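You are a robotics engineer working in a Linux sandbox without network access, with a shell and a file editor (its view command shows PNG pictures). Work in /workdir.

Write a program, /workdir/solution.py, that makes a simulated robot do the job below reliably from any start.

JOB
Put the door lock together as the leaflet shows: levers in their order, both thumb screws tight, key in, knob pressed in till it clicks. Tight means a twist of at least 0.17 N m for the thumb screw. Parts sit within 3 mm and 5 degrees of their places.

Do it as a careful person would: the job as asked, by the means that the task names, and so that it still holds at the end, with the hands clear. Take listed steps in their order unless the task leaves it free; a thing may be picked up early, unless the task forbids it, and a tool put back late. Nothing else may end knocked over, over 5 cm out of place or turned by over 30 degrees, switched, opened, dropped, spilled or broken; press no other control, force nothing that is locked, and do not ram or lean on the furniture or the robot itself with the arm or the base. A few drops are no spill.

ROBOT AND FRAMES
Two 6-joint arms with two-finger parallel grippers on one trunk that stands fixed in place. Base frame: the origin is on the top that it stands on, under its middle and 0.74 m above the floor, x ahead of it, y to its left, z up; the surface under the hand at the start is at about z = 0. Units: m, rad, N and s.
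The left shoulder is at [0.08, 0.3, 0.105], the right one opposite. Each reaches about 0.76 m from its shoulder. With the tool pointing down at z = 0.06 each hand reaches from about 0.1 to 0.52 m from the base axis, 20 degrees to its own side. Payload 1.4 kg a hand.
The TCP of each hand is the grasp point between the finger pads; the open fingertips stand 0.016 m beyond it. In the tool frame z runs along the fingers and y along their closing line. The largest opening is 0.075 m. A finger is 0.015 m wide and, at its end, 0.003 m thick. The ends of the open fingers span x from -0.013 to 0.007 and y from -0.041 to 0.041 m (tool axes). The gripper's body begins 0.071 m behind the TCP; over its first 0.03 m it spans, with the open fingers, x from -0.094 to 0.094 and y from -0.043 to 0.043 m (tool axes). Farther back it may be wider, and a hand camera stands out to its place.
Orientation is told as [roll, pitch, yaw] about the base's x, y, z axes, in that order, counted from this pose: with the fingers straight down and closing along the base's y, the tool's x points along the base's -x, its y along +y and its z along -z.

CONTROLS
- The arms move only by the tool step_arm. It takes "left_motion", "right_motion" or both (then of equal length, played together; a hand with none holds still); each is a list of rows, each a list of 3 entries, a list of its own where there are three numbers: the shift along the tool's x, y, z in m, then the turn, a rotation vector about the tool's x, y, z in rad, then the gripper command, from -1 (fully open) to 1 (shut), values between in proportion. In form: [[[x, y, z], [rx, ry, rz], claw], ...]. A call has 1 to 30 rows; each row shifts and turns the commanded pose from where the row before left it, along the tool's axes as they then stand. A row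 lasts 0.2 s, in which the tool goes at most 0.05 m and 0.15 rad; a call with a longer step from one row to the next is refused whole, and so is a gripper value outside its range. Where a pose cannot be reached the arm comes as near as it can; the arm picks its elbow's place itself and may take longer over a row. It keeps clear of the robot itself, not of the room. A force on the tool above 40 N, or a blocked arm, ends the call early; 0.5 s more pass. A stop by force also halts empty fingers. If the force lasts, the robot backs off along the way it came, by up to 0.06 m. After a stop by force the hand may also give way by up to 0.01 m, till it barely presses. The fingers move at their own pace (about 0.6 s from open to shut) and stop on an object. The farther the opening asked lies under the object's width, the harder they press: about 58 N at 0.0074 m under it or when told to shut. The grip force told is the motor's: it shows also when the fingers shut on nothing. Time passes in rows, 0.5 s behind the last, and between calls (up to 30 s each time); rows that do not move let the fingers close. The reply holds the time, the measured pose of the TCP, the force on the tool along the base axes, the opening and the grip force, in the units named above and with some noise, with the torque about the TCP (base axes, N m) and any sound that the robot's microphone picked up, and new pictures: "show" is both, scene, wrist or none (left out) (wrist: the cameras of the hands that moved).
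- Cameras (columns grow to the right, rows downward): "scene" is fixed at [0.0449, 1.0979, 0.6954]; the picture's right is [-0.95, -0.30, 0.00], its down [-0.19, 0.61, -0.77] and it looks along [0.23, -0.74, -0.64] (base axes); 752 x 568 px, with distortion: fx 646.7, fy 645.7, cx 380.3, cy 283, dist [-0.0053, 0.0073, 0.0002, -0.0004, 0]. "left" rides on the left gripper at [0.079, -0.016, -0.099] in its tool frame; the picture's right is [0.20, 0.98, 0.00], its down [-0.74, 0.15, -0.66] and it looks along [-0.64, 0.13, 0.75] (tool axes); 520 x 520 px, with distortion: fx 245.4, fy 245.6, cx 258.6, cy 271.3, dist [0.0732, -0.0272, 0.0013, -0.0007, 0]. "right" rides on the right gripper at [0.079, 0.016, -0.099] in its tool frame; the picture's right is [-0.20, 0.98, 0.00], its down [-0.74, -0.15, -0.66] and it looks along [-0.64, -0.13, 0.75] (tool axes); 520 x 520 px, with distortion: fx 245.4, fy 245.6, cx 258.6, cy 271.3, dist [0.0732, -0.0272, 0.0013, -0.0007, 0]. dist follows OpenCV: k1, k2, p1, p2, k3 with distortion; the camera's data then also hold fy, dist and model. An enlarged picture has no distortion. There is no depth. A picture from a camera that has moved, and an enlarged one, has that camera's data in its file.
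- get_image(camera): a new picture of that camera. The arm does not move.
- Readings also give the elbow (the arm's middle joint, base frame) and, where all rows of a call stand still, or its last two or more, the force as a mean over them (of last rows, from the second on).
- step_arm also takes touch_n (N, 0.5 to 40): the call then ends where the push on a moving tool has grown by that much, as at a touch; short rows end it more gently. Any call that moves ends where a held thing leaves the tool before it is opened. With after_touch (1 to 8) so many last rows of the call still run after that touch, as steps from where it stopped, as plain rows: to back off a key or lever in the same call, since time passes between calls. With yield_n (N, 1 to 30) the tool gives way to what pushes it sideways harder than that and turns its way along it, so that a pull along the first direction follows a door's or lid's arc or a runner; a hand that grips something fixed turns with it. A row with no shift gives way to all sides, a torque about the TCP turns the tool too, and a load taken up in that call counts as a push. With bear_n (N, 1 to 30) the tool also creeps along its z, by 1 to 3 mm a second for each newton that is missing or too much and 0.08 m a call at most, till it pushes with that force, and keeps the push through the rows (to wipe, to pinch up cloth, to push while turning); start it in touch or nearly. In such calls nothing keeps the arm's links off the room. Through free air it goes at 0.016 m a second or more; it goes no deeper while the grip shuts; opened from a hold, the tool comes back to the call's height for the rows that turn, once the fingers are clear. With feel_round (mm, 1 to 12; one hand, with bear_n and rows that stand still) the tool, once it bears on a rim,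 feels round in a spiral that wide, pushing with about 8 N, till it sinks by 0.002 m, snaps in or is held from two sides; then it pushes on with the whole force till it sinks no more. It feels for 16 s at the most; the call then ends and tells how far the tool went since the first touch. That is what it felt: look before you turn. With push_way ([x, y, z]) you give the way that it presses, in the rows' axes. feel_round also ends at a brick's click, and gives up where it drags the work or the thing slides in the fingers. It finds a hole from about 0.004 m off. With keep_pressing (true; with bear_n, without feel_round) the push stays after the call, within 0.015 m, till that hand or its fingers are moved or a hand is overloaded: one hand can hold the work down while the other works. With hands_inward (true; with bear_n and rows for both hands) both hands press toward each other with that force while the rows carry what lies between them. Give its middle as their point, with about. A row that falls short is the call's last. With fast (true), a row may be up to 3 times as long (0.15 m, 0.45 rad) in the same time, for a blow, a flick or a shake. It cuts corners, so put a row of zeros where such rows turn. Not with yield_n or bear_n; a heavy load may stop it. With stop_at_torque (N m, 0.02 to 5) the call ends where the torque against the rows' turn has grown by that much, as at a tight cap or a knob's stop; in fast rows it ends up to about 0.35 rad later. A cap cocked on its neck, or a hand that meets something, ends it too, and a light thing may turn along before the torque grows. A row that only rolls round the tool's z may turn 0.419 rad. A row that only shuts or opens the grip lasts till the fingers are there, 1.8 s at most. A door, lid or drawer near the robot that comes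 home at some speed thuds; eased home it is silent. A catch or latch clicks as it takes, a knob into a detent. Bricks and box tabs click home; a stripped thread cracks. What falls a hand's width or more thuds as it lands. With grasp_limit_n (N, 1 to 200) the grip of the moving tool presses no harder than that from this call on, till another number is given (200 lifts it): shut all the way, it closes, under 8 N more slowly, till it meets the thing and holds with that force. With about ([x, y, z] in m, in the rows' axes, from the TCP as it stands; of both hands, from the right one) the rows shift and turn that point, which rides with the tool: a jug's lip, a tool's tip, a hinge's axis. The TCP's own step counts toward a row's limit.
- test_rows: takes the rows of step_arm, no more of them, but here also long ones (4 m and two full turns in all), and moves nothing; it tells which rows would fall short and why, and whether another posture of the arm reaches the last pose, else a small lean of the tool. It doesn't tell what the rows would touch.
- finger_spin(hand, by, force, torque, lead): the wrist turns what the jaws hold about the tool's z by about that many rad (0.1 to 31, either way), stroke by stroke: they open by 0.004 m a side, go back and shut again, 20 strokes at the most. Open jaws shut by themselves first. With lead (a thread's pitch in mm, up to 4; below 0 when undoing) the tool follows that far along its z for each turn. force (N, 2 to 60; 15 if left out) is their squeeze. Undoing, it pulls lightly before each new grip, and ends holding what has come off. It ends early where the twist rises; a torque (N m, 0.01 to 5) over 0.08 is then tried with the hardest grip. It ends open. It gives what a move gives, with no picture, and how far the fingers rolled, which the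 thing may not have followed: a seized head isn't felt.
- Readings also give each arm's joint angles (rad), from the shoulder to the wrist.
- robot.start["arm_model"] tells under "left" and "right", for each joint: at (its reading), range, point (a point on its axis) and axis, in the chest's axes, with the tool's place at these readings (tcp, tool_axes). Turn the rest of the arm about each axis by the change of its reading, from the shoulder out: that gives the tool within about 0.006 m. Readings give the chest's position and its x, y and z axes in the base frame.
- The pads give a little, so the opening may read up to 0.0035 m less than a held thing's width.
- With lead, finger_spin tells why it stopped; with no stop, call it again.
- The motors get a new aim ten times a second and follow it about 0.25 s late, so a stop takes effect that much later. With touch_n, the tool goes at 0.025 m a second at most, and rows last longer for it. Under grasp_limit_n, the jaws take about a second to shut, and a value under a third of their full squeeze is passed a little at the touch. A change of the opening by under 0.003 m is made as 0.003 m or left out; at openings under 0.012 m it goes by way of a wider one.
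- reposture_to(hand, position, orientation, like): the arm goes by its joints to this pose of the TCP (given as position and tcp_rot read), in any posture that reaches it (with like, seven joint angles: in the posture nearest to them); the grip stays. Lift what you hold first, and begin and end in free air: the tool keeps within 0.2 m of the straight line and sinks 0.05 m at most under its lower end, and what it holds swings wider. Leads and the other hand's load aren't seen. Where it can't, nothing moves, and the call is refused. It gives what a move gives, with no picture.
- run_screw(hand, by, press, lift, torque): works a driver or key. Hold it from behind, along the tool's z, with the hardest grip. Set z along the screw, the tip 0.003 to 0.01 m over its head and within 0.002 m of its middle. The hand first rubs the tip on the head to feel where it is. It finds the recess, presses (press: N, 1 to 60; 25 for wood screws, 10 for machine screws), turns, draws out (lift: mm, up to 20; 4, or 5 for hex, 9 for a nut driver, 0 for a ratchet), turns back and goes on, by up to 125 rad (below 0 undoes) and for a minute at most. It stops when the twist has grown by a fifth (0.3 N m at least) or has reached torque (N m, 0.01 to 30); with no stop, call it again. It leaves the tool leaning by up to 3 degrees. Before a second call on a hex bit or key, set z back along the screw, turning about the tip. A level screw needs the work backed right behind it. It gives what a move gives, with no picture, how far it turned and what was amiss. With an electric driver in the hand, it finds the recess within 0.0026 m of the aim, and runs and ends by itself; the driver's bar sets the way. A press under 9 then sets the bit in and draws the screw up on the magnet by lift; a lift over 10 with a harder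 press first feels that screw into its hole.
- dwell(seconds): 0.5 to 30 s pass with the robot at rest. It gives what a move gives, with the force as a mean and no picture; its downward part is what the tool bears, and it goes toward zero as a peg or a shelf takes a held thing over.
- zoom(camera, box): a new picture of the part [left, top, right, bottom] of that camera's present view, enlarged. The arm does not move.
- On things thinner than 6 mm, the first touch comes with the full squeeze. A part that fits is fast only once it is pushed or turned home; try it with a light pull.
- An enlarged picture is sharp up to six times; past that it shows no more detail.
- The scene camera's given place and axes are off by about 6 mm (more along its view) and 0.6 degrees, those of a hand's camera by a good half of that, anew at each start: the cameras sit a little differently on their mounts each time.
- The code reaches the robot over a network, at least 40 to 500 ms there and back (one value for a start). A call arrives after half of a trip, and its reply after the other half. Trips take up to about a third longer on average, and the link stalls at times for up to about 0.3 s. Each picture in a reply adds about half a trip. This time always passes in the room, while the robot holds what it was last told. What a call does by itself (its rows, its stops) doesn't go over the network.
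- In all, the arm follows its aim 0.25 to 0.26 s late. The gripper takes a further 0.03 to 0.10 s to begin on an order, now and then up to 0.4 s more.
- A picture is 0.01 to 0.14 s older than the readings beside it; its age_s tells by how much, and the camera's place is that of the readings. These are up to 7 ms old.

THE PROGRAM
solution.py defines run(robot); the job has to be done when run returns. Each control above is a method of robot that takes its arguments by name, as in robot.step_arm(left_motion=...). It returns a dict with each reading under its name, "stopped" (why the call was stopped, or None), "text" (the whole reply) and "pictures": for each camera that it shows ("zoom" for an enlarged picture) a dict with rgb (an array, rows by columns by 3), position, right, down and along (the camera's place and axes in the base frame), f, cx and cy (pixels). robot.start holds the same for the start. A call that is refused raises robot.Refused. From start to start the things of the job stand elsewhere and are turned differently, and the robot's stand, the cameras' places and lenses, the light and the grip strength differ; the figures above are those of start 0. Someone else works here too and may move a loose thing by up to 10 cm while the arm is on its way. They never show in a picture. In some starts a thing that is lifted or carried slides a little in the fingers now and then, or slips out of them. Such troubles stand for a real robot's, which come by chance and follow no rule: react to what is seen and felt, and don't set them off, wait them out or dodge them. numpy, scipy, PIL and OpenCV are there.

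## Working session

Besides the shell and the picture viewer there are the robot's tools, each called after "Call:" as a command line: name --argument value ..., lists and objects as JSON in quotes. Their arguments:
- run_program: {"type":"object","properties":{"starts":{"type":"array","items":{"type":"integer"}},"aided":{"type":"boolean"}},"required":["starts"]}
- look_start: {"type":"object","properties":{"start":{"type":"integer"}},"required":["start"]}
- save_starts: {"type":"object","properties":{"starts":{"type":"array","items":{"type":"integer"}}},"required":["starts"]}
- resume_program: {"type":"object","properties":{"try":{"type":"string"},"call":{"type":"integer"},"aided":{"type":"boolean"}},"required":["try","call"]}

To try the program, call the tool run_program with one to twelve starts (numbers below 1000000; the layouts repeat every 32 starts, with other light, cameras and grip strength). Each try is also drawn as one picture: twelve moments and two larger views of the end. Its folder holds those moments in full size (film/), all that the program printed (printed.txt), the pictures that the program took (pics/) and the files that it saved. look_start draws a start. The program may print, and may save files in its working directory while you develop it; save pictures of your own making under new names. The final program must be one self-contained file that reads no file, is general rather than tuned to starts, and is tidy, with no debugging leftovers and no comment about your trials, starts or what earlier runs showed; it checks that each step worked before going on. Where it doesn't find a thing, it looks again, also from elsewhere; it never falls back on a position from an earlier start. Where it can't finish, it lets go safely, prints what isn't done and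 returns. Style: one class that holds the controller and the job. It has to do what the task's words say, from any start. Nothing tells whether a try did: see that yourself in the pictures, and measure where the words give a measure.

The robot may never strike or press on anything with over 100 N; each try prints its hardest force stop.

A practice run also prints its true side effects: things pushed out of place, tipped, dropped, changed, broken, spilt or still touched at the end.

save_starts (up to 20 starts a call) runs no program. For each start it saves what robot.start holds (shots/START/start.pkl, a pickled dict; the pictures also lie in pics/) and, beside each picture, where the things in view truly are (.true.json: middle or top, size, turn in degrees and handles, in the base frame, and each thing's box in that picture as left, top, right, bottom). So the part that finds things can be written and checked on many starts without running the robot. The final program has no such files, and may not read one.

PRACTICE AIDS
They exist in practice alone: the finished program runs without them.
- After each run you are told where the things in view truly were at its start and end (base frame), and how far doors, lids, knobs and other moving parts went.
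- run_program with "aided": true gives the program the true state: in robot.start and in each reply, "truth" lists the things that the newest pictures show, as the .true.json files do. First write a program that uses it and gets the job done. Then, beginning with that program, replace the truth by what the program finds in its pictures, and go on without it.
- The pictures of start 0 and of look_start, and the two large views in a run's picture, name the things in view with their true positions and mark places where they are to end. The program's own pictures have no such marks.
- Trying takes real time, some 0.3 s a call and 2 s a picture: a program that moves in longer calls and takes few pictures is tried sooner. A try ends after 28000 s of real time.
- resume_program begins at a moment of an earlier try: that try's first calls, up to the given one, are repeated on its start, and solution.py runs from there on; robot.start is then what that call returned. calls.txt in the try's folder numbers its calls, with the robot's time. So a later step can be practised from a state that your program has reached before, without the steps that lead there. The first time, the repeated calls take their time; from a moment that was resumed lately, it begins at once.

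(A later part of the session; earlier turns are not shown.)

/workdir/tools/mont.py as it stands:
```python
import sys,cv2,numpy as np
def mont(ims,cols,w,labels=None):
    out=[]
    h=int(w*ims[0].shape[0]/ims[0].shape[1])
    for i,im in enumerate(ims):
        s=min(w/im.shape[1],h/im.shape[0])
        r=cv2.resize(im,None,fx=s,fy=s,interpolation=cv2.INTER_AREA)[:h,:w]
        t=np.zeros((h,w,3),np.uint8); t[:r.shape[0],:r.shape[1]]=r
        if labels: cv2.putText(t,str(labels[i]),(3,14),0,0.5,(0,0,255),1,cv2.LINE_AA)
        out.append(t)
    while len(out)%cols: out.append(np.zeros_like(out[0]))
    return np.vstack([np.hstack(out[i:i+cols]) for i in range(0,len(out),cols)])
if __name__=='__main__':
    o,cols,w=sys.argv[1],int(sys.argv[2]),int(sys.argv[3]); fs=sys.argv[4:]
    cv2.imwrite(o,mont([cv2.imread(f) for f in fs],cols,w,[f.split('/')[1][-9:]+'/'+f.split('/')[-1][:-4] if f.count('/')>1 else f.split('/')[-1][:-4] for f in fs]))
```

View /workdir/runs/039_start104/film.png

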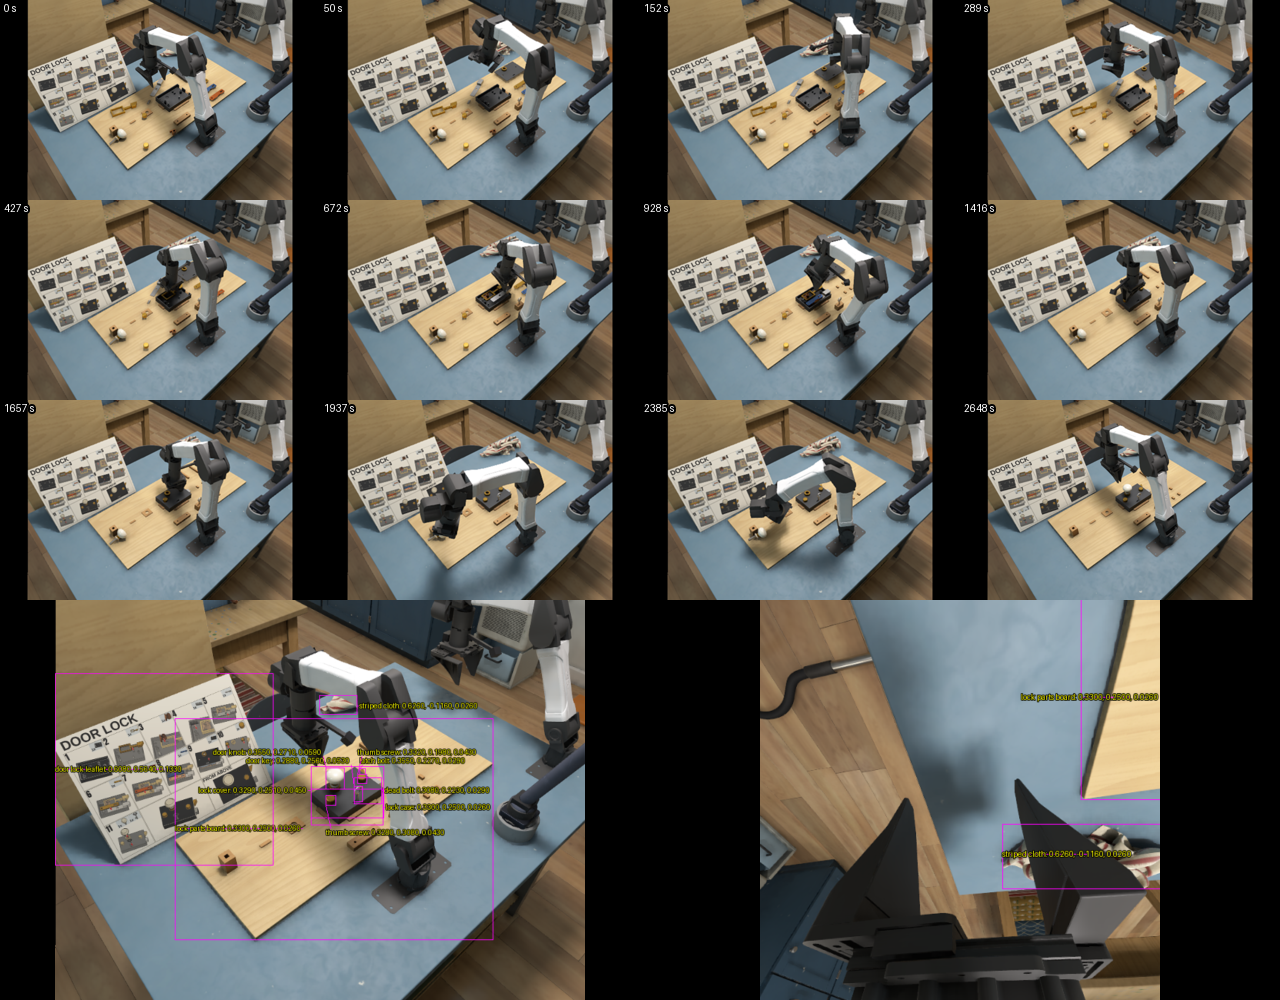

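```bash
cd /workdir; cat tools/seg.sh; grep -n "checkpoint key" runs/039_start104/log.txt; awk '/checkpoint key/{f=1} f' runs/039_start104/log.txt | grep -vE "^\s+\[[0-9]+\] step" | cut -c1-190 | head -90
```

```text
#!/bin/bash
# seg.sh RUN "name": compact insertion log of a part
L=/workdir/runs/$1/log.txt; n=$(grep -n "PLAN $2 0" $L | head -1 | cut -d: -f1); m=$(grep -n "checkpoint $2 call" $L | head -1 | cut -d: -f1)
sed -n "${n},${m:-\$}p" $L | grep -E "WATCH|dip|INSERT|SITS|PLAN|TAKE|locate none" | sed 's/ L \[.*//; s/WATCH //; s/ off//' | cut -c1-100 | awk '/^ +[0-9]+ \[/{w=$0;k++;next} {if(w)printf "%s x%d |", w,k; w="";k=0; print}' | sed -E 's/ +/ /g'
1363:== checkpoint key call 934 t 1891 real 3500 {'step': 2897, 'zoom': 250, 'test': 3}
== checkpoint key call 934 t 1891 real 3500 {'step': 2897, 'zoom': 250, 'test': 3}
PLAN knob 0 STAGE at [-369.8  -27.3   24.9] tip [ 3.   0.  25.5] w 9.0+14 lean 20/8 goal [-335. -100.    4.  -19.   71.   26.] 5s
  anchor 937 True [-0.3  3.3 -0.7]
  grasp 938 knob score 0.55 n 314 [-0.2  2.7 -0.5] [5.2 4.1 0.8]
  shake [  3. -10.  20. -12.  -6.   1.] miss [-2. 21.  4. -7.  4.  2.]
  shake [  2. -21.  -4.   7.  -4.  -2.] miss [-0. -2.  6. -4.  1.  2.]
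  grasp 942 knob score 0.65 n 296 [ 0.2 -0.6  0.7] [12.1 -0.2 -3.8]
  shake [  4.  15. -10.   4.  -2.   2.] miss [ -1.  14. -12.   7.   3.   1.]
  shake [  1. -14.  12.  -7.  -3.  -1.] miss [ 1.  2.  7. -2. -0.  0.]
  shake [-1. -2. -7.  2.  0. -0.] miss [ 1. -2.  2. -0. -0.  3.]
LET GO None False
TAKE -> False gap 23.0
FIND ['knob']
  anchor 953 True [ 0.6  2.5 -0.4]
  anchor 955 True [-1.1  3.1 -2.2]
  anchor 958 True [-0.7  3.3 -3.7]
  id 959 [('knob', 0.39)]
examine [-359.4   -7.8] -> [('knob', array([-389.,    2.,    5.,  -58.,   65.,  -98.]))] 13s
FOUND; missing []
== checkpoint refound call 959 t 1945 real 3566 {'step': 2943, 'zoom': 257, 'test': 3}
PLAN knob 1 STAGE at [-368.9  -12.    25.7] tip [ 3.   0.  25.5] w 9.0+10 lean 10/8 goal [-335. -100.    4.  -19.   71.   26.] 5s
  anchor 961 True [-2.3  3.  -0.8]
  grasp 962 knob score 0.59 n 298 [-0.3  0.6  0.9] [ 0.2  1.  -0.4]
  shake [  1.  11. -10.   2.  -3.   2.] miss [  2.  -2. -11.   5.   5.   2.]
  shake [-2.  2. 11. -5. -5. -2.] miss [ 2. 13. -2.  1.  1. -0.]
  shake [ -2. -13.   2.  -1.  -1.   0.] miss [ 1.  8.  7. -6. -1. -0.]
  grasp 967 knob score 0.58 n 265 [ 1.3 -0.   0.7] [-0.1 -0.5 -0.6]
  shake [  1. -10.  10.  -7.   2.  -2.] miss [-1.  3.  0. -2. -5. -2.]
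LET GO None False
TAKE -> False gap 19.0
FIND ['knob']
  anchor 975 True [ 0.8  1.6 -1.5]
  anchor 977 True [-0.4  2.5 -0.7]
  anchor 980 True [-0.7  2.6  0.1]
  id 981 [('knob', 0.46)]
examine [-354.4   -7.8] -> [('knob', array([-387.,    2.,    7.,    5.,   76.,  -22.]))] 16s
FOUND; missing []
== checkpoint refound call 981 t 1992 real 3651 {'step': 3008, 'zoom': 263, 'test': 3}
PLAN knob 2 STAGE at [-365.8  -11.3   26.9] tip [ 3.   0.  25.5] w 9.0+10 lean 10/8 goal [-335. -100.    4.  -19.   71.   26.] 5s
  anchor 983 True [-2.4  2.1 -0.7]
  grasp 984 knob score 0.58 n 306 [-0.9  1.2  0.2] [-0.8  0.1  0. ]
  shake [ 6. -4.  1.  0.  9.  3.] miss [-3.  4.  1. -0. -7. -2.]
  grasp 987 knob score 0.59 n 290 [ 0.9 -0.   0.3] [ 0.1 -0.6 -0.3]
  shake [  3.   5.  12. -10.   6.  -1.] miss [ -3.  -5. -10.   8.  -7.   1.]
  shake [ 3.  5. 10. -8.  7. -1.] miss [ -1. -12.   1.  -0.  -6.   1.]
  shake [ 1. 12. -1.  0.  6. -1.] miss [ -1. -12.   2.  -2.  -6.   1.]
LET GO None False
TAKE -> False gap 19.0
FIND ['knob']
  anchor 998 True [ 0.7  1.3 -1.4]
  anchor 1000 True [-0.2  2.  -0.8]
  anchor 1003 True [ 0.1  2.4 -0.5]
  id 1004 [('knob', 0.46)]
examine [-354.4   -7.8] -> [('knob', array([-385.,    2.,    7.,    4.,   76.,  -22.]))] 16s
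  anchor 1006 True [-3.3  1.5 -0.7]
  anchor 1009 True [-0.3  3.   0.4]
  id 1010 []
examine [-259.5   17.5] -> [] 14s
  anchor 1012 False [-0. -0.  0.]
  anchor 1014 False [-0. -0.  0.]
examine [-434.1  -88.1] -> [] 7s
  anchor 1016 True [-1.3  1.6  0.2]
  anchor 1018 False [-0.  0. -0.]
  anchor 1020 False [-0. -0.  0.]
  anchor 1022 True [ 0.2  1.4 -0.1]
  anchor 1024 False [0. 0. 0.]
  anchor 1027 True [ 0.3  2.1 -1.5]
  id 1028 [('knob', 0.43)]
examine [-334.3  -37.7] -> [] 15s
  anchor 1030 True [-0.3  1.3 -0.4]
  id 1031 [('knob', 0.45)]
examine [-359.4  -17.8] -> [] 11s
examine [-359.5   12.2] -> [] 2s
  anchor 1033 False [-0. -0. -0.]
  anchor 1036 False [-0.  0.  0.]
  id 1037 [('knob', 0.04)]
examine [-153.6 -232.1] -> [] 15s
  anchor 1039 True [-0.7  0.4 -1. ]
  anchor 1041 True [ 0.3  0.  -1.4]
  anchor 1043 True [ 1.4 -0.1 -0. ]
  anchor 1045 True [ 0.3 -0.4 -0.3]
  anchor 1047 True [0.3 1.1 0.4]
  anchor 1049 True [ 0.5  1.7 -0. ]
  anchor 1051 True [ 0.4  1.9 -1. ]
  anchor 1053 True [ 0.3  0.5 -0.1]
  anchor 1055 True [-1.3  2.9  0.7]
  id 1056 [('knob', 0.45)]
examine [-334.3  -37.7] -> [] 10s
  anchor 1058 True [0.5 0.7 0.5]
  anchor 1061 True [0.  1.3 0.1]
```

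```bash
cd /workdir; sed -n 175,463p src/p6_work.py
```

```text
        if not self.gripping(width):
            self.let_go(width + plan.slack)
            return False
        ball = width > 0.045  # the jaws square up anything else
        grip = nudged(grip, twist_to(grip, lying, pad) * (1, 0, 1, ball, 1, ball), pad)
        self.held = NS(name=name, shape=part.shape, grip=grip, width=width, sag=0.0, score=0.0, sunk=False)
        self.forget(name)
        return True

    def take(self, plan):
        """Pick a part up and learn how the arm sags under it. Tells whether it is in the hand."""
        if not self.grasp(plan):
            return False
        unloaded, way = self.bias, plan.place[:3, 2] if plan.name == 'key' and plan.place[2, 2] > 0.9 else Z
        self.lift((self.entry(plan.name, self.tool() @ self.held.grip) + 0.016) * way)
        self.settle(self.tool())
        self.held.sag = self.bias - unloaded
        return self.holding()

    def straighten(self, plan):
        """Turn a part to its place where it stands. Tells whether the jaws got hold of it."""
        if self.grasp(plan):
            tool = plan.goal @ inv(self.held.grip)
            self.shift(tool, 0.002, False)
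            self.shake(self.solve(tool, self.q)[0], WRIST, False)
        return self.holding()

    def gripping(self, width):
        return abs(self.gap + MM - width) < min(4 * MM, width / 2)

    def holding(self):
        return self.held is not None and self.gripping(self.held.width)

    def let_go(self, opening):
        """Slacken the arm, open the jaws, a little at first so that nothing rolls off, and draw the hand up."""
        self.bias = self.bias - (self.held.sag if self.held else 0)
        if self.holding():
            self.play(np.linspace(self.command, self.q + self.bias, 4)[1:])
            self.note(self.held.name, self.tool() @ self.held.grip)
            self.set_fingers(self.held.width + 0.005)
        if opening > self.opening + MM:
            self.set_fingers(max(opening, self.gap + 0.004))
        self.held = None
        self.lift(0.03 * Z)

    def see_grip(self, view, doubts):
        """Measure how the part sits in the hand, with ever wider doubts (mm, degrees) while it seems to have slid."""
        held, tool, best = self.held, view.pose @ inv(self.lens()), None
        others = [(shape, inv(tool) @ place) for shape, place in self.in_the_way(view, held.name)]
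        least = self.parts[held.name].clear
        for shift, angle in doubts:
            prior = (shift, 0.3, 0.1 if held.name == 'spring' else shift), (1 + angle / 3, angle, 1 + angle / 3)
            fit = self.resight(altered(view, pose=self.lens()), held.name, held.grip, prior, others)
            best = fit if best is None or fit.score > 1.2 * best.score else best
            if best.score > max(1.3 * least, 0.8 * held.score):
                break
        if best.score > least:
            held.grip, held.score = best.pose, best.score

    def see_held(self):
        shape = self.held.shape
        self.see_grip(self.look(carry(self.tool() @ self.held.grip, shape.middle), shape.size / 2 + 0.015), ((2, 4), (5, 10)))

    def see_twice(self, near):
        """Measure how a part held aslant sits in the hand. The hand camera alone tells its lean poorly, and its turn worse."""
        held, part, place = self.held, self.parts[self.held.name], self.tool() @ self.held.grip
        far, entered = self.overlook(carry(place, 0.01 * Z)), (place - part.seat)[2, 3] < part.sill + MM
        rolls = (0, -10, 10, -20, 20) if held.name == 'knob' and not entered else (0,)
        for views in ([far, near], [near])[far is None:]:
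            found = self.locate(held.name, views, place @ spun(np.outer(rolls, Z) * DEG))
            if found is not None:
                fit = refine(views[0], held.shape, found, spread(0.3, (0.3, 0.3, 8)), self.in_the_way(views[0], held.name), (2, 1, 0.7))
                if fit.score > part.clear:  # too little of an entered spindle shows to tell its turn anew
                    held.grip = inv(self.tool()) @ fit.pose @ spun(entered * turn_of(inv(fit.pose) @ place) * Z)
                    return

    def see_lock(self, view):
        """Correct the arm's model for the present posture by the lock alone, or by the board where the cover hides it."""
        veiled = self.held and self.held.name == 'cover'
        marks, shown = joined(self.fixed if veiled else self.lock(), self.tool()[:3, 3], 0.2), view
        if self.held:
            edges = outline(self.held.shape, view.pose @ inv(self.lens()) @ self.held.grip, view.pose[:3, 3])[0]
            shown = blanked(view, view.mask, edges, 1.3 * px_per_mm(view, marks.middle) + 2)
        fit = refine(shown, marks, np.eye(4), spread(1.5, 0.5), self.apart_from(view, marks), (3, 1.5, 1, 0.7), self.local)
        seen = fit.score > 0.3 and norm(carry(inv(fit.pose) @ self.local, marks.middle) - marks.middle) < 5 * MM
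        if seen:
            self.local, view.pose = inv(fit.pose) @ self.local, inv(fit.pose) @ view.pose
        self.blind = 0 if seen else self.blind + 1
        if self.blind > 20:
            raise Stuck('the lock is no longer seen in its place')
        return seen

    def see_board(self):
        """Note how the board lies under the case, which has some play between its battens."""
        view, marks = self.look(self.case.middle, 0.12), joined(self.fixed[1:], self.case.middle, 0.2)
        if self.see_lock(view):
            fit = refine(view, marks, np.eye(4), spread((1, 1, 0.01), (0.005, 0.005, 0.5)), self.apart_from(view, marks), (2, 1, 0.7))
            if fit.score > 0.4:
                self.fixed[1:] = [(shape, fit.pose @ place) for shape, place in self.fixed[1:]]

    def watch(self):
        """See the lock and the part in the hand in one picture; gives the part's pose."""
        held, view = self.held, self.look(self.case.middle, 0.12)
        aslant = held.name == 'knob' or 'screw' in held.name and lean_of(held.grip) > ASLANT
        if not (aslant or held.sunk or held.name == 'spring'):
            self.see_grip(view, ((0.7, 1), (2.5, 4)))
        self.see_lock(view)
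        if aslant and not held.sunk:
            self.see_twice(view)
        return self.tool() @ held.grip

    def over(self, goal, level, q=None):
        """Joint angles that put the held part's foot so far over its goal; only shoulder and wrist are moved for it."""
        q, free, weight = np.array(self.q if q is None else q), (SHOULDER + WRIST) > 0, np.array([1, 1, 1, 0.005, 0.005, 0.05])
        for _ in range(3):
            tool, axes, points = self.arm(q, self.way)
            at = carry(tool @ self.held.grip, self.held.foot)
            miss = twist_to(tool @ self.held.grip, pose(level * Z) @ goal, at)
            q[free] += np.linalg.lstsq(self.jacobian(axes, points, at)[:, free] * weight[:, None], miss * weight, rcond=None)[0]
        return q

    def height(self, goal):
        """How far the held part's foot is seen to stand above its goal."""
        return (carry(self.watch(), self.held.foot) - carry(goal, self.held.foot))[2]

    def line_up(self, goal, sill):
        """Trim the wrist till the shoulder's arc takes the held part through the point so far above its goal."""
        held = self.held
        for trim in range(9):
            height = self.height(goal)
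            q = self.over(goal, sill)
            meets = self.arm(np.where(SHOULDER, q, self.q), self.way)[0] @ held.grip
            if norm((carry(meets, held.sole) - carry(goal, held.sole))[:, :2]).max() > (0.3 + 0.07 * trim) * MM:
                self.shake(q, WRIST)
            elif height < sill + 7 * MM:
                return
            if not sill + 1.5 * MM < height < sill + 7 * MM and not self.dip(self.over(goal, sill + 4 * MM)[1], True):
                return

    def sink(self, goal, sill, doubt):
        """Lower the held part by stages, jiggling it where it catches. Gives the height at which it stays, 0 if it is in."""
        held, height, caught = self.held, self.height(goal), 0
        tips = (carry(goal, held.foot) - carry(goal @ inv(held.grip), TIP * Z))[2]  # below a lever, they land on the one before
        proud = max(self.parts[held.name].proud, tips)
        for _ in range(12):
            level = max(min(height - 6 * MM, sill - 3 * MM), proud - 3 * MM)
            free = self.dip(self.over(goal, level)[1])
            height, before = self.height(goal), height
            caught = 0 if free else 1 if height < before - 2 * MM else caught + 1
            held.sunk = held.name in ('key', 'knob') and height < 0.018
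            if height < proud + (-MM, 0.8 * MM, 1.6 * MM + doubt)[caught]:
                return 0.0
            if caught == 2 or not self.holding():
                break
            if caught:
                self.shake(self.over(goal, height), WRIST, False, 4, 0.015)
            else:
                self.shake(self.over(goal, max(height - 3 * MM, 0)), WRIST, False)
        return height

    def lower(self, goal, misses):
        """Lower the held part to a pose from above, lining it up by sight. Tells whether it got there.
        Where it catches, it is tried on a spiral round the pose, which goes on after so many earlier misses."""
        held, part = self.held, self.parts[self.held.name]
        heights = carry(goal, held.shape.skin)[:, 2]
        held.sole = held.shape.skin[heights < heights.min() + 2 * MM]
        held.foot, sill = (held.sole.min(0) + held.sole.max(0)) / 2, part.sill - (goal - part.seat)[2, 3]
        square = pose(0.016 * Z * (held.name == 'knob')) @ goal  # the shoulder's arc leans the part, except here
        for _ in range(3):
            grip = held.grip
            hover = self.over(goal, max(sill, self.entry(held.name, goal) - 2 * MM) + 0.009, self.solve(square @ inv(grip), self.q)[0])
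            self.glide(hover[None], 0.005)
            self.shake(hover)
            self.watch()
            if norm(turn_of(held.grip @ inv(grip))) < 3 * DEG:
                break
        aim, rim = goal, sill - 4 * MM
        for attempt in range(5):
            if not self.holding():
                break
            lead = part.lead * (1 + attempt / 3)
            self.line_up(pose(lead * np.sign(sill - rim)) @ aim, sill)
            sill = self.sink(pose(-lead) @ aim, sill, 0.3 * MM * attempt)
            if not sill:
                return True
            aim = pose(0.5 * MM * (misses + attempt) ** 0.6 * turn(2.4 * (misses + attempt) * Z)[:, 0]) @ goal
            self.dip(self.over(aim, sill + 4 * MM)[1], True)
        return False

    def insert(self, goal):
        """Bring the held part to a pose, starting over where it jams. Tells whether it got there."""
        held = self.held
        for misses in (0, 4, 8):
            if self.travel(self.above(goal @ inv(held.grip), self.entry(held.name, goal) + 0.018)) and self.holding():
                self.anchor(self.look(self.case.middle, 0.16), 4, 1.5)
                self.see_held()
                if self.lower(goal, misses):
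                    return True
            if not self.holding():
                break
            held.sunk = False
            self.lift((self.entry(held.name, self.tool() @ held.grip) + 0.012) * Z)
        return False

    def put_down(self, goal=None):
        """Set the held part down on the board and let it go, in the handiest pose if none is given."""
        held, part = self.held, self.parts[self.held.name]
        if goal is None:
            steady = (self.stages(held.name, part.steady)[:, None] @ part.turns).reshape(-1, 4, 4)
            stages = np.vstack([self.stages(held.name, [(self.tool() @ held.grip)[:3, :3]]), steady])
            costs = self.rate(held.name, stages @ inv(held.grip), held.width + 0.01, 0.025)
            costs[:-len(steady)] += 50  # as it is held, if no steady way is within reach
            goal = stages[costs.argmin()]
        if any(self.holding() and self.travel(self.above(goal @ inv(held.grip), 0.03)) for _ in range(2)):
            self.anchor(self.look(goal[:3, 3], 0.2))
            self.see_held()
            self.settle(pose(0.009 * Z) @ goal @ inv(held.grip))
            self.shift(pose(-2 * MM * Z) @ goal @ inv(held.grip), 0.002, False)
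        self.let_go(held.width + 0.018)

    def locate(self, name, views, guesses):
        """The pose of a part that fits best to some views, starting from each guess; or None."""
        part, found = self.parts[name], []
        for place in guesses:
            prior, scores = spread(1.5, 2, part.sway), []
            for k, view in enumerate(views + views[:-1]):
                shown = coiled(view, place[:3, 3]) if name == 'spring' else view
                fit = refine(shown, part.shape, place, prior, self.in_the_way(view, name), (3, 1.5, 1, 0.7)[k // len(views):])
                place, prior = fit.pose, loosened(fit.info, spread(0.3, 0.2, part.sway))
                scores.append(fit.score)
            found.append((np.mean(scores[-len(views):]), place))
        score, place = max(found, key=lambda each: each[0])
        return place if score > part.clear else None

    def sits(self, name, proud, leeway):
        """Look whether a part sits in its place, or at most so far above it; in doubt, look from other sides too."""
        part, left, views, place = self.parts[name], self.things[name][1], [], None
        middle = carry(part.seat, part.shape.middle)
        seat = part.seat @ part.turns[norm(twist_to(part.seat @ part.turns, left, middle)[:, 3:]).argmin()]
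        guesses = seat, left, pose(0.004 * Z) @ seat
        if name == 'spring':  # or it leans on the latch bolt
            guesses = seat, nudged(seat, np.array([0, 0, 0, 0, -27 * DEG, 0]), middle - 0.013 * X)
        for attempt in range(3):
            view = self.view_of(middle, 0.2, 0.12, 35, views, [name]) if attempt else self.look(self.case.middle, 0.12)
            if view and (self.anchor(view) if attempt else self.see_lock(view)):
                views.append(view)
                place = self.locate(name, views, guesses)
                if place is not None:
                    self.note(name, place)
                    miss = twist_to(seat, place, middle)
                    miss[2] -= np.clip(miss[2], -2.5 * MM * (name == 'cover'), proud)  # the cover's rim is easily taken for the case's
                    miss *= (0.7, 0.7, 1, 0.6, 0.6, 1) if name == 'key' else 1  # it leans in its hole
                    miss[0] *= 0.4 if name == 'spring' else 1  # its ends are seen poorly, and are hemmed in
                    tilt = norm(np.cross(seat[:3, 2], place[:3, 2])) if part.fold == np.inf else norm(miss[3:])
                    if norm(miss[:3]) < 2.2 * MM * leeway and tilt < 4 * DEG * leeway:
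                        self.note(name, pose(np.clip((place - seat)[2, 3], 0, proud) * Z) @ seat)
                        return True
        if place is None:
            self.forget(name)
        return False

    def fit_part(self, name):
        """Put a part in its place, finding it again and taking it anew where that is needed."""
        part, last, failures = self.parts[name], None, 0
        for _ in range(8):
            if name not in self.things:
                part.sure = part.clear * max(1.2, 1 + 0.2 * failures)
                self.find_parts(last)
            if name not in self.things:
                raise Stuck(f'the {name} was not found')
            last, plan = carry(self.things[name][1], part.shape.middle), self.plan(name, failures)
            caught = name == 'key' and norm(last - carry(part.seat, part.shape.middle)) < 0.006  # its bit is under the cover
            taken = plan is not None and (self.straighten(plan) if caught else self.take(plan))
            if taken and not (plan.final or caught):
                self.put_down(plan.goal)
            elif taken and (caught or self.insert(plan.goal)):
                self.let_go(self.held.width + self.berth())
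                if self.sits(name, part.proud + 2 * MM * (part.proud > 2 * MM), min(1 + 0.15 * failures, 1.4)):
                    self.seated.append(name)
                    self.see_board()
                    return
            elif self.holding():
                self.put_down()
            else:
                self.forget(name)
                if self.held:
                    self.let_go(WIDE / 2)
            failures += not taken or plan.final
            last = self.tool()[:3, 3] if taken else last
```

```bash
cd /workdir; ls runs/039_start104/ov | awk -F_ '$1>=936 && $1<=995' | tr '\n' ' '; grep -nE "^\s+\[(94[3-9]|95[0-1]|96[8-9]|97[0-3])\]" runs/039_start104/log.txt | cut -c1-140; awk '/checkpoint key/{f=1} f' runs/039_start104/log.txt | grep -E "PLAN|grasp|TAKE|examine.*knob" | tail -18 | cut -c1-150; grep -n "knob" src/p2_parts.py src/p1_shapes.py
```

```text
0938_grasp.jpg 0942_grasp.jpg 0959_id15_0.jpg 0959_id15_1.jpg 0962_grasp.jpg 0967_grasp.jpg 0981_id16_0.jpg 0981_id16_1.jpg 0984_grasp.jpg 0987_grasp.jpg 1375:   [943] step 7  z45.4 F[-3.6 -8.1 -1.2] T0.01 gap22.7 g0  
1376:   [944] step 12  z39.7 F[2.1 5.  1.1] T-0.02 gap22.7 g0  
1378:   [945] step 12  z39.9 F[-0.9 -1.5 -0.6] T0.00 gap22.7 g0  
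1380:   [946] step 12  z42.4 F[1.  2.5 1.4] T0.02 gap22.7 g0  
1382:   [947] step 4  z39.0 F[-0.4 -1.1  2.3] T0.01 gap22.7 g0  
1383:   [948] step 3  z39.6 F[0.8 1.5 1.8] T0.03 gap0.0 g45  
1385:   [949] step 3  z39.0 F[1.1 0.  3.1] T0.02 gap23.0 g0  
1386:   [950] step 8  z63.5 F[-0.3  0.5 -3.2] T-0.02 gap23.0 g0  
1387:   [951] step 3  z68.4 F[-0.6 -3.5 -2.6] T-0.05 gap23.0 g0  
1412:   [968] step 3  z43.9 F[4.9 7.1 1.9] T0.05 gap19.0 g1  
1413:   [969] step 11  z43.9 F[2.6 4.7 1.4] T0.02 gap19.0 g0  
1415:   [970] step 3  z43.5 F[4.2 8.4 4.9] T-0.04 gap19.0 g0  
1416:   [971] step 3  z44.7 F[4.4 7.5 4.4] T-0.01 gap0.0 g45  
1418:   [972] step 3  z44.6 F[1.9 2.  1.7] T0.00 gap19.0 g0  
1419:   [973] step 8  z76.0 F[-3.8 -5.8 -3.1] T-0.02 gap19.0 g0  
PLAN knob 2 STAGE at [-365.8  -11.3   26.9] tip [ 3.   0.  25.5] w 9.0+10 lean 10/8 goal [-335. -100.    4.  -19.   71.   26.] 5s
  grasp 984 knob score 0.58 n 306 [-0.9  1.2  0.2] [-0.8  0.1  0. ]
  grasp 987 knob score 0.59 n 290 [ 0.9 -0.   0.3] [ 0.1 -0.6 -0.3]
TAKE -> False gap 19.0
examine [-354.4   -7.8] -> [('knob', array([-385.,    2.,    7.,    4.,   76.,  -22.]))] 16s
PLAN knob 3 STAGE at [-366.9  -11.8   25.8] tip [ 3.   0.  25.5] w 9.0+10 lean 11/8 goal [-335. -100.    4.  -19.   71.   26.] 5s
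  grasp 1072 knob score 0.61 n 297 [-1.4  1.   0.5] [-0.4  0.4 -0. ]
  grasp 1075 knob score 0.56 n 282 [ 0.3 -0.1  0.1] [-0.1 -0.2 -0.2]
TAKE -> False gap 19.0
examine [-354.4   -7.8] -> [('knob', array([-386.,    3.,    6.,  -57.,   65.,  -97.]))] 16s
PLAN knob 4 STAGE at [-364.7  -12.1   27.1] tip [ 3.   0.  25.5] w 9.0+10 lean 12/8 goal [-335. -100.    4.  -19.   71.   26.] 5s
  grasp 1194 knob score 0.60 n 305 [-1.3  1.4 -0.5] [-1.7  0.2 -0.6]
  grasp 1198 knob score 0.59 n 289 [-0.3  0.2 -0. ] [-0.4 -0.3 -0.3]
TAKE -> True gap 7.4
PLAN knob 4 final at [-278.6  -65.8   30.8] tip [ 1.1  6.3 60.6] w 46.0+14 lean 30/45 goal [-20.  26.   6.   0.   0.   0.] 1s
  grasp 1226 knob score 0.57 n 391 [-1.2 -1.5  1. ] [-4.   1.5 -0.9]
  grasp 1229 knob score 0.55 n 386 [-1.2 -1.5 -0.8] [-0.7 -0.8 -0. ]
TAKE -> True gap 44.9
src/p2_parts.py:76:def knob_solids():
src/p2_parts.py:183:    parts['knob'] = make_part(knob_solids(), (*SPINDLE, 6), 26, [(0, 73), (0, 88), (0, 0)], grips, 4, proud=4)
```

```bash
cd /workdir; R=runs/039_start104; python tools/mont.py view/m.jpg 3 420 $R/ov/0938_grasp.jpg $R/ov/0942_grasp.jpg $R/ov/0959_id15_0.jpg $R/ov/0967_grasp.jpg $R/ov/0987_grasp.jpg $R/ov/1198_grasp.jpg; sed -n 76,92p src/p2_parts.py; sed -n 120,184p src/p2_parts.py
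```

```text
def knob_solids():
    ball = [(23 * np.cos(a), 67 + 17.7 * np.sin(a)) for a in np.linspace(-65, 85, 16) * DEG]
    return [prism(rect(-2.8, 2.8, -2.8, 2.8), 0, 2, top=rect(-4, 4, -4, 4)), prism(rect(-4, 4, -4, 4), 2, 36),
            lathe([(12, 36), (12, 38), (8.4, 41), (8.4, 50.9)] + ball)]


def board_shapes():
    """The board, the battens round the case and the rests for the parts."""
    blocks = [(-400, 400, -165, 165, -12, 0), (-50, 50, 53, 63, 0, 6), (-50, 50, -63, -53, 0, 6), (77, 87, -20, 20, 0, 6),
              (-87, -77, -20, 20, 0, 6), (-262, -232, 11, 19, 0, 3), (168, 178, 60, 130, 0, 12), (246, 256, 60, 130, 0, 12)]
    blocks += [(x - 5, x + 5, y - 8, y + 8, 0, 9) for x in (159, 202) for y in (-20, -75, -130)]
    rests = [[prism(rect(-184, -140, -3, 33), 0, 4), lathe([(8.2, 0), (8.2, 4)], (-162, 15), cut=True)],
             [prism(rect(-362, -334, 1, 29), 0, 40), prism(rect(-352.8, -343.2, 10.2, 19.8), 0, 40, cut=True)],
             [prism(rect(-105, -15, -137, -113), 0, 14), *(lathe([(3.2, 0), (3.2, 14)], (x, -125), cut=True) for x in (-91, -29))],
             [prism(rect(36, 76, -137, -113), 0, 28), lathe([(4, 0), (4, 28)], (56, -125), cut=True),
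              prism(rect(42, 56, -127.4, -122.6), 0, 28, cut=True)]]
    return [block(*size) for size in blocks] + [build(solids, pitch=2, cell=0.8) for solids in rests]
def pinch(point, across, width, depth, cost=0.0, turns=(0,)):
    """Grips across a point from all round, the fingertips so far past it: the tool's pose, the width and a cost."""
    start = pose(np.array(point) * MM, np.c_[np.cross(across, -Z), across, -Z])
    grips = [spun(a * DEG * Z) @ start @ spun(flip * Z) @ spun(lean * DEG * Y) @ pose((depth * MM - TIP) * Z)
             for a in turns for flip in (0, np.pi) for lean in np.arange(0, 360, 9)]
    return [(grip, width * MM, cost) for grip in grips]


def stays(shape, rest):
    """Whether a shape stays as it is when it is put down this way up."""
    points = shape.tree.data @ rest.T
    low = points[:, 2].min()
    return norm(np.ptp(points[points[:, 2] < low + MM], axis=0)) > (rest @ shape.middle)[2] - low


def make_part(solids, seat, sill, rests, grips, fold=1, hue=None, level=False, clear=0.3, proud=0, lead=0):
    """A part of the lock.

    seat: its place; sill: how far above that it enters its closest fit; proud: how far it stands out when merely set in;
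    lead: how far it is kept ahead of its place above the sill, and drawn back below it; rests: how it can lie (roll, pitch);
    fold: its symmetry; level: its edges do not tell its height and tilt; clear: the merit from which a sight of it counts.
    """
    shape = build(solids)
    grips = [(grip, width, cost) for grip, width, cost in grips
             if distance(shape, carry(grip, hand_points(round(width + 3 * MM, 3))[:, :3]), MM).min() > 0.6 * MM]
    grips, widths, costs = (np.array(each) for each in zip(*grips))
    count, rests = min(fold, 48), [tipped(*rest) for rest in rests]
    return NS(shape=shape, seat=pose(np.array(seat) * MM), sill=sill * MM, proud=proud * MM, lead=lead * MM * X,
              rests=rests, steady=[rest for rest in rests if stays(shape, rest)], homes=[], grips=grips, widths=widths, costs=costs,
              fold=fold, turns=spun(np.outer(np.arange(count) * 2 * np.pi / count, Z)), hue=hue,
              sway=np.array([1, 1, 1e-4, 0.005, 0.005, 1]) ** level, clear=clear, sure=1.2 * clear)


def lock_parts():
    """The parts in the order of the leaflet."""
    flat, sides, half = [(0, 0), (180, 0)], [(90, 0), (-90, 0)], np.arange(0, 180, 10)
    grips = [grip for x in (10, 14, 18, 22) for depth in (3, 0) for grip in pinch((x, 0, 6), Y, 7.6, depth, abs(x - 14) / 20 + (3 - depth) / 3)]
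    grips += pinch((43, 0, 9), Y, 21.4, 3, 1.5) + pinch((-14, 0, 6), Y, 41.6, 2, 1.5)
    parts = {'latch bolt': make_part(latch_solids(), (24.7, 26, 7), 20, [(0, 0), (180, -4)], grips, hue=38)}
    grips = pinch((0, 0, 16), Y, 17.9, 4, 0, half) + pinch((0, 0, 20), Y, 17.9, 3.5, 0.5, half) + pinch((-4, 0, 10), X, 25.9, 3, 0.8)
    parts['follower'] = make_part(follower_solids(), (*SPINDLE, 4), 3, flat + [(0, -90), (90, 15), (-90, 15)], grips, hue=22)
    grips = [grip for z in (0, 6) for depth in (3.5, 1.8) for grip in pinch((0, 0, z), Y, 11, depth, z / 2 + (3.5 - depth) / 2)]
    grips += [(pose(axes=tipped(0, -90) @ turn(Z * 90 * DEG)) @ g, w, c) for g, w, c in pinch(0 * Z, Y, 26, 3, 3)[:1]]
    spring = parts['spring'] = make_part(spring_solids(), (-57.5, 26, 12.5), 20, [(0, 90)], grips, np.inf,
                                         level=True, clear=0.19, proud=2, lead=2.5)
    spring.seat[:3, :3] = tipped(0, 90)
    spring.turns = np.vstack([spring.turns, spun(np.pi * Y) @ spring.turns])
    grips = [grip for x in (32, 36) for depth in (3.5, 0) for grip in pinch((x, 0, 9.5), Y, 23.8, depth, (3.5 - depth) / 5)]
    grips += pinch((43.7, 0, 11.5), X, 37.2, 3, 1) + pinch((17, 0, 2), Y, 23.8, 1.2, 2) + pinch((46, 0, 9.5), Y, 23.8, 3.5, 1)
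    parts['dead bolt'] = make_part(dead_bolt_solids(), (26.7, -22, 7), 20, [(0, 0), (180, -9)] + sides, grips)
    grips = pinch((-18, 0, 2.2), Y, 22, 3.7) + pinch((-18, 0, 2.2), Y, 22, 1.4, 1)
    for name, belly, notch, z, hue in (('brass', -9.5, -2.08, 10.9, 38), ('copper', -8, 0, 15.3, 23), ('blue', -6.5, 2.08, 19.6, 214)):
        parts[name + ' lever'] = make_part(lever_solids(belly, notch), (-14, -22, z), 26 - z, flat, grips, hue=hue, proud=1)
    grips = [grip for a in range(-45, 46, 15) for grip in pinch((0, 0, 9), turn(Z * (37.6 + a) * DEG) @ Y, 29.6, 4, (a / 40) ** 2)]
    parts['cover'] = make_part(cover_solids(), (0, 0, 27), 3, [(0, 0)], [(pose(np.r_[SPINDLE, 0] * MM) @ g, w, c) for g, w, c in grips])
    for name, at in zip(('first screw', 'second screw'), PILLARS):
        parts[name] = make_part(screw_solids(), (*at, 18.8), 9, flat + [(0, 90), (0, 70), (0, 52)], pinch((0, 0, 18), Y, 22.7, 4), np.inf,
                                hue=38, clear=0.27, proud=4.7)
    grips = pinch((0, 0, 62), Y, 4.8, 8) + pinch((0, 0, 62), X, 26.1, 1.5, 1)
    key = parts['key'] = make_part(key_solids(), (KEYHOLE[0] - 0.5, KEYHOLE[1], 4), 26, sides, grips, clear=0.25)
    key.homes = [pose((0.056, -0.125, 0), tipped(roll, pitch)) for roll in (-2, 2) for pitch in (-4, 2)]
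    grips = [grip for grip in pinch((0, 0, 67), Y, 46, 9, 0, half[:9]) if unit(grip[0][:3, :3] @ (79, -16, -106))[2] < 0.87]  # tip in sight
    grips += pinch((0, 0, 26), Y, 9, 3, 4)
    parts['knob'] = make_part(knob_solids(), (*SPINDLE, 6), 26, [(0, 73), (0, 88), (0, 0)], grips, 4, proud=4)
    return parts
```

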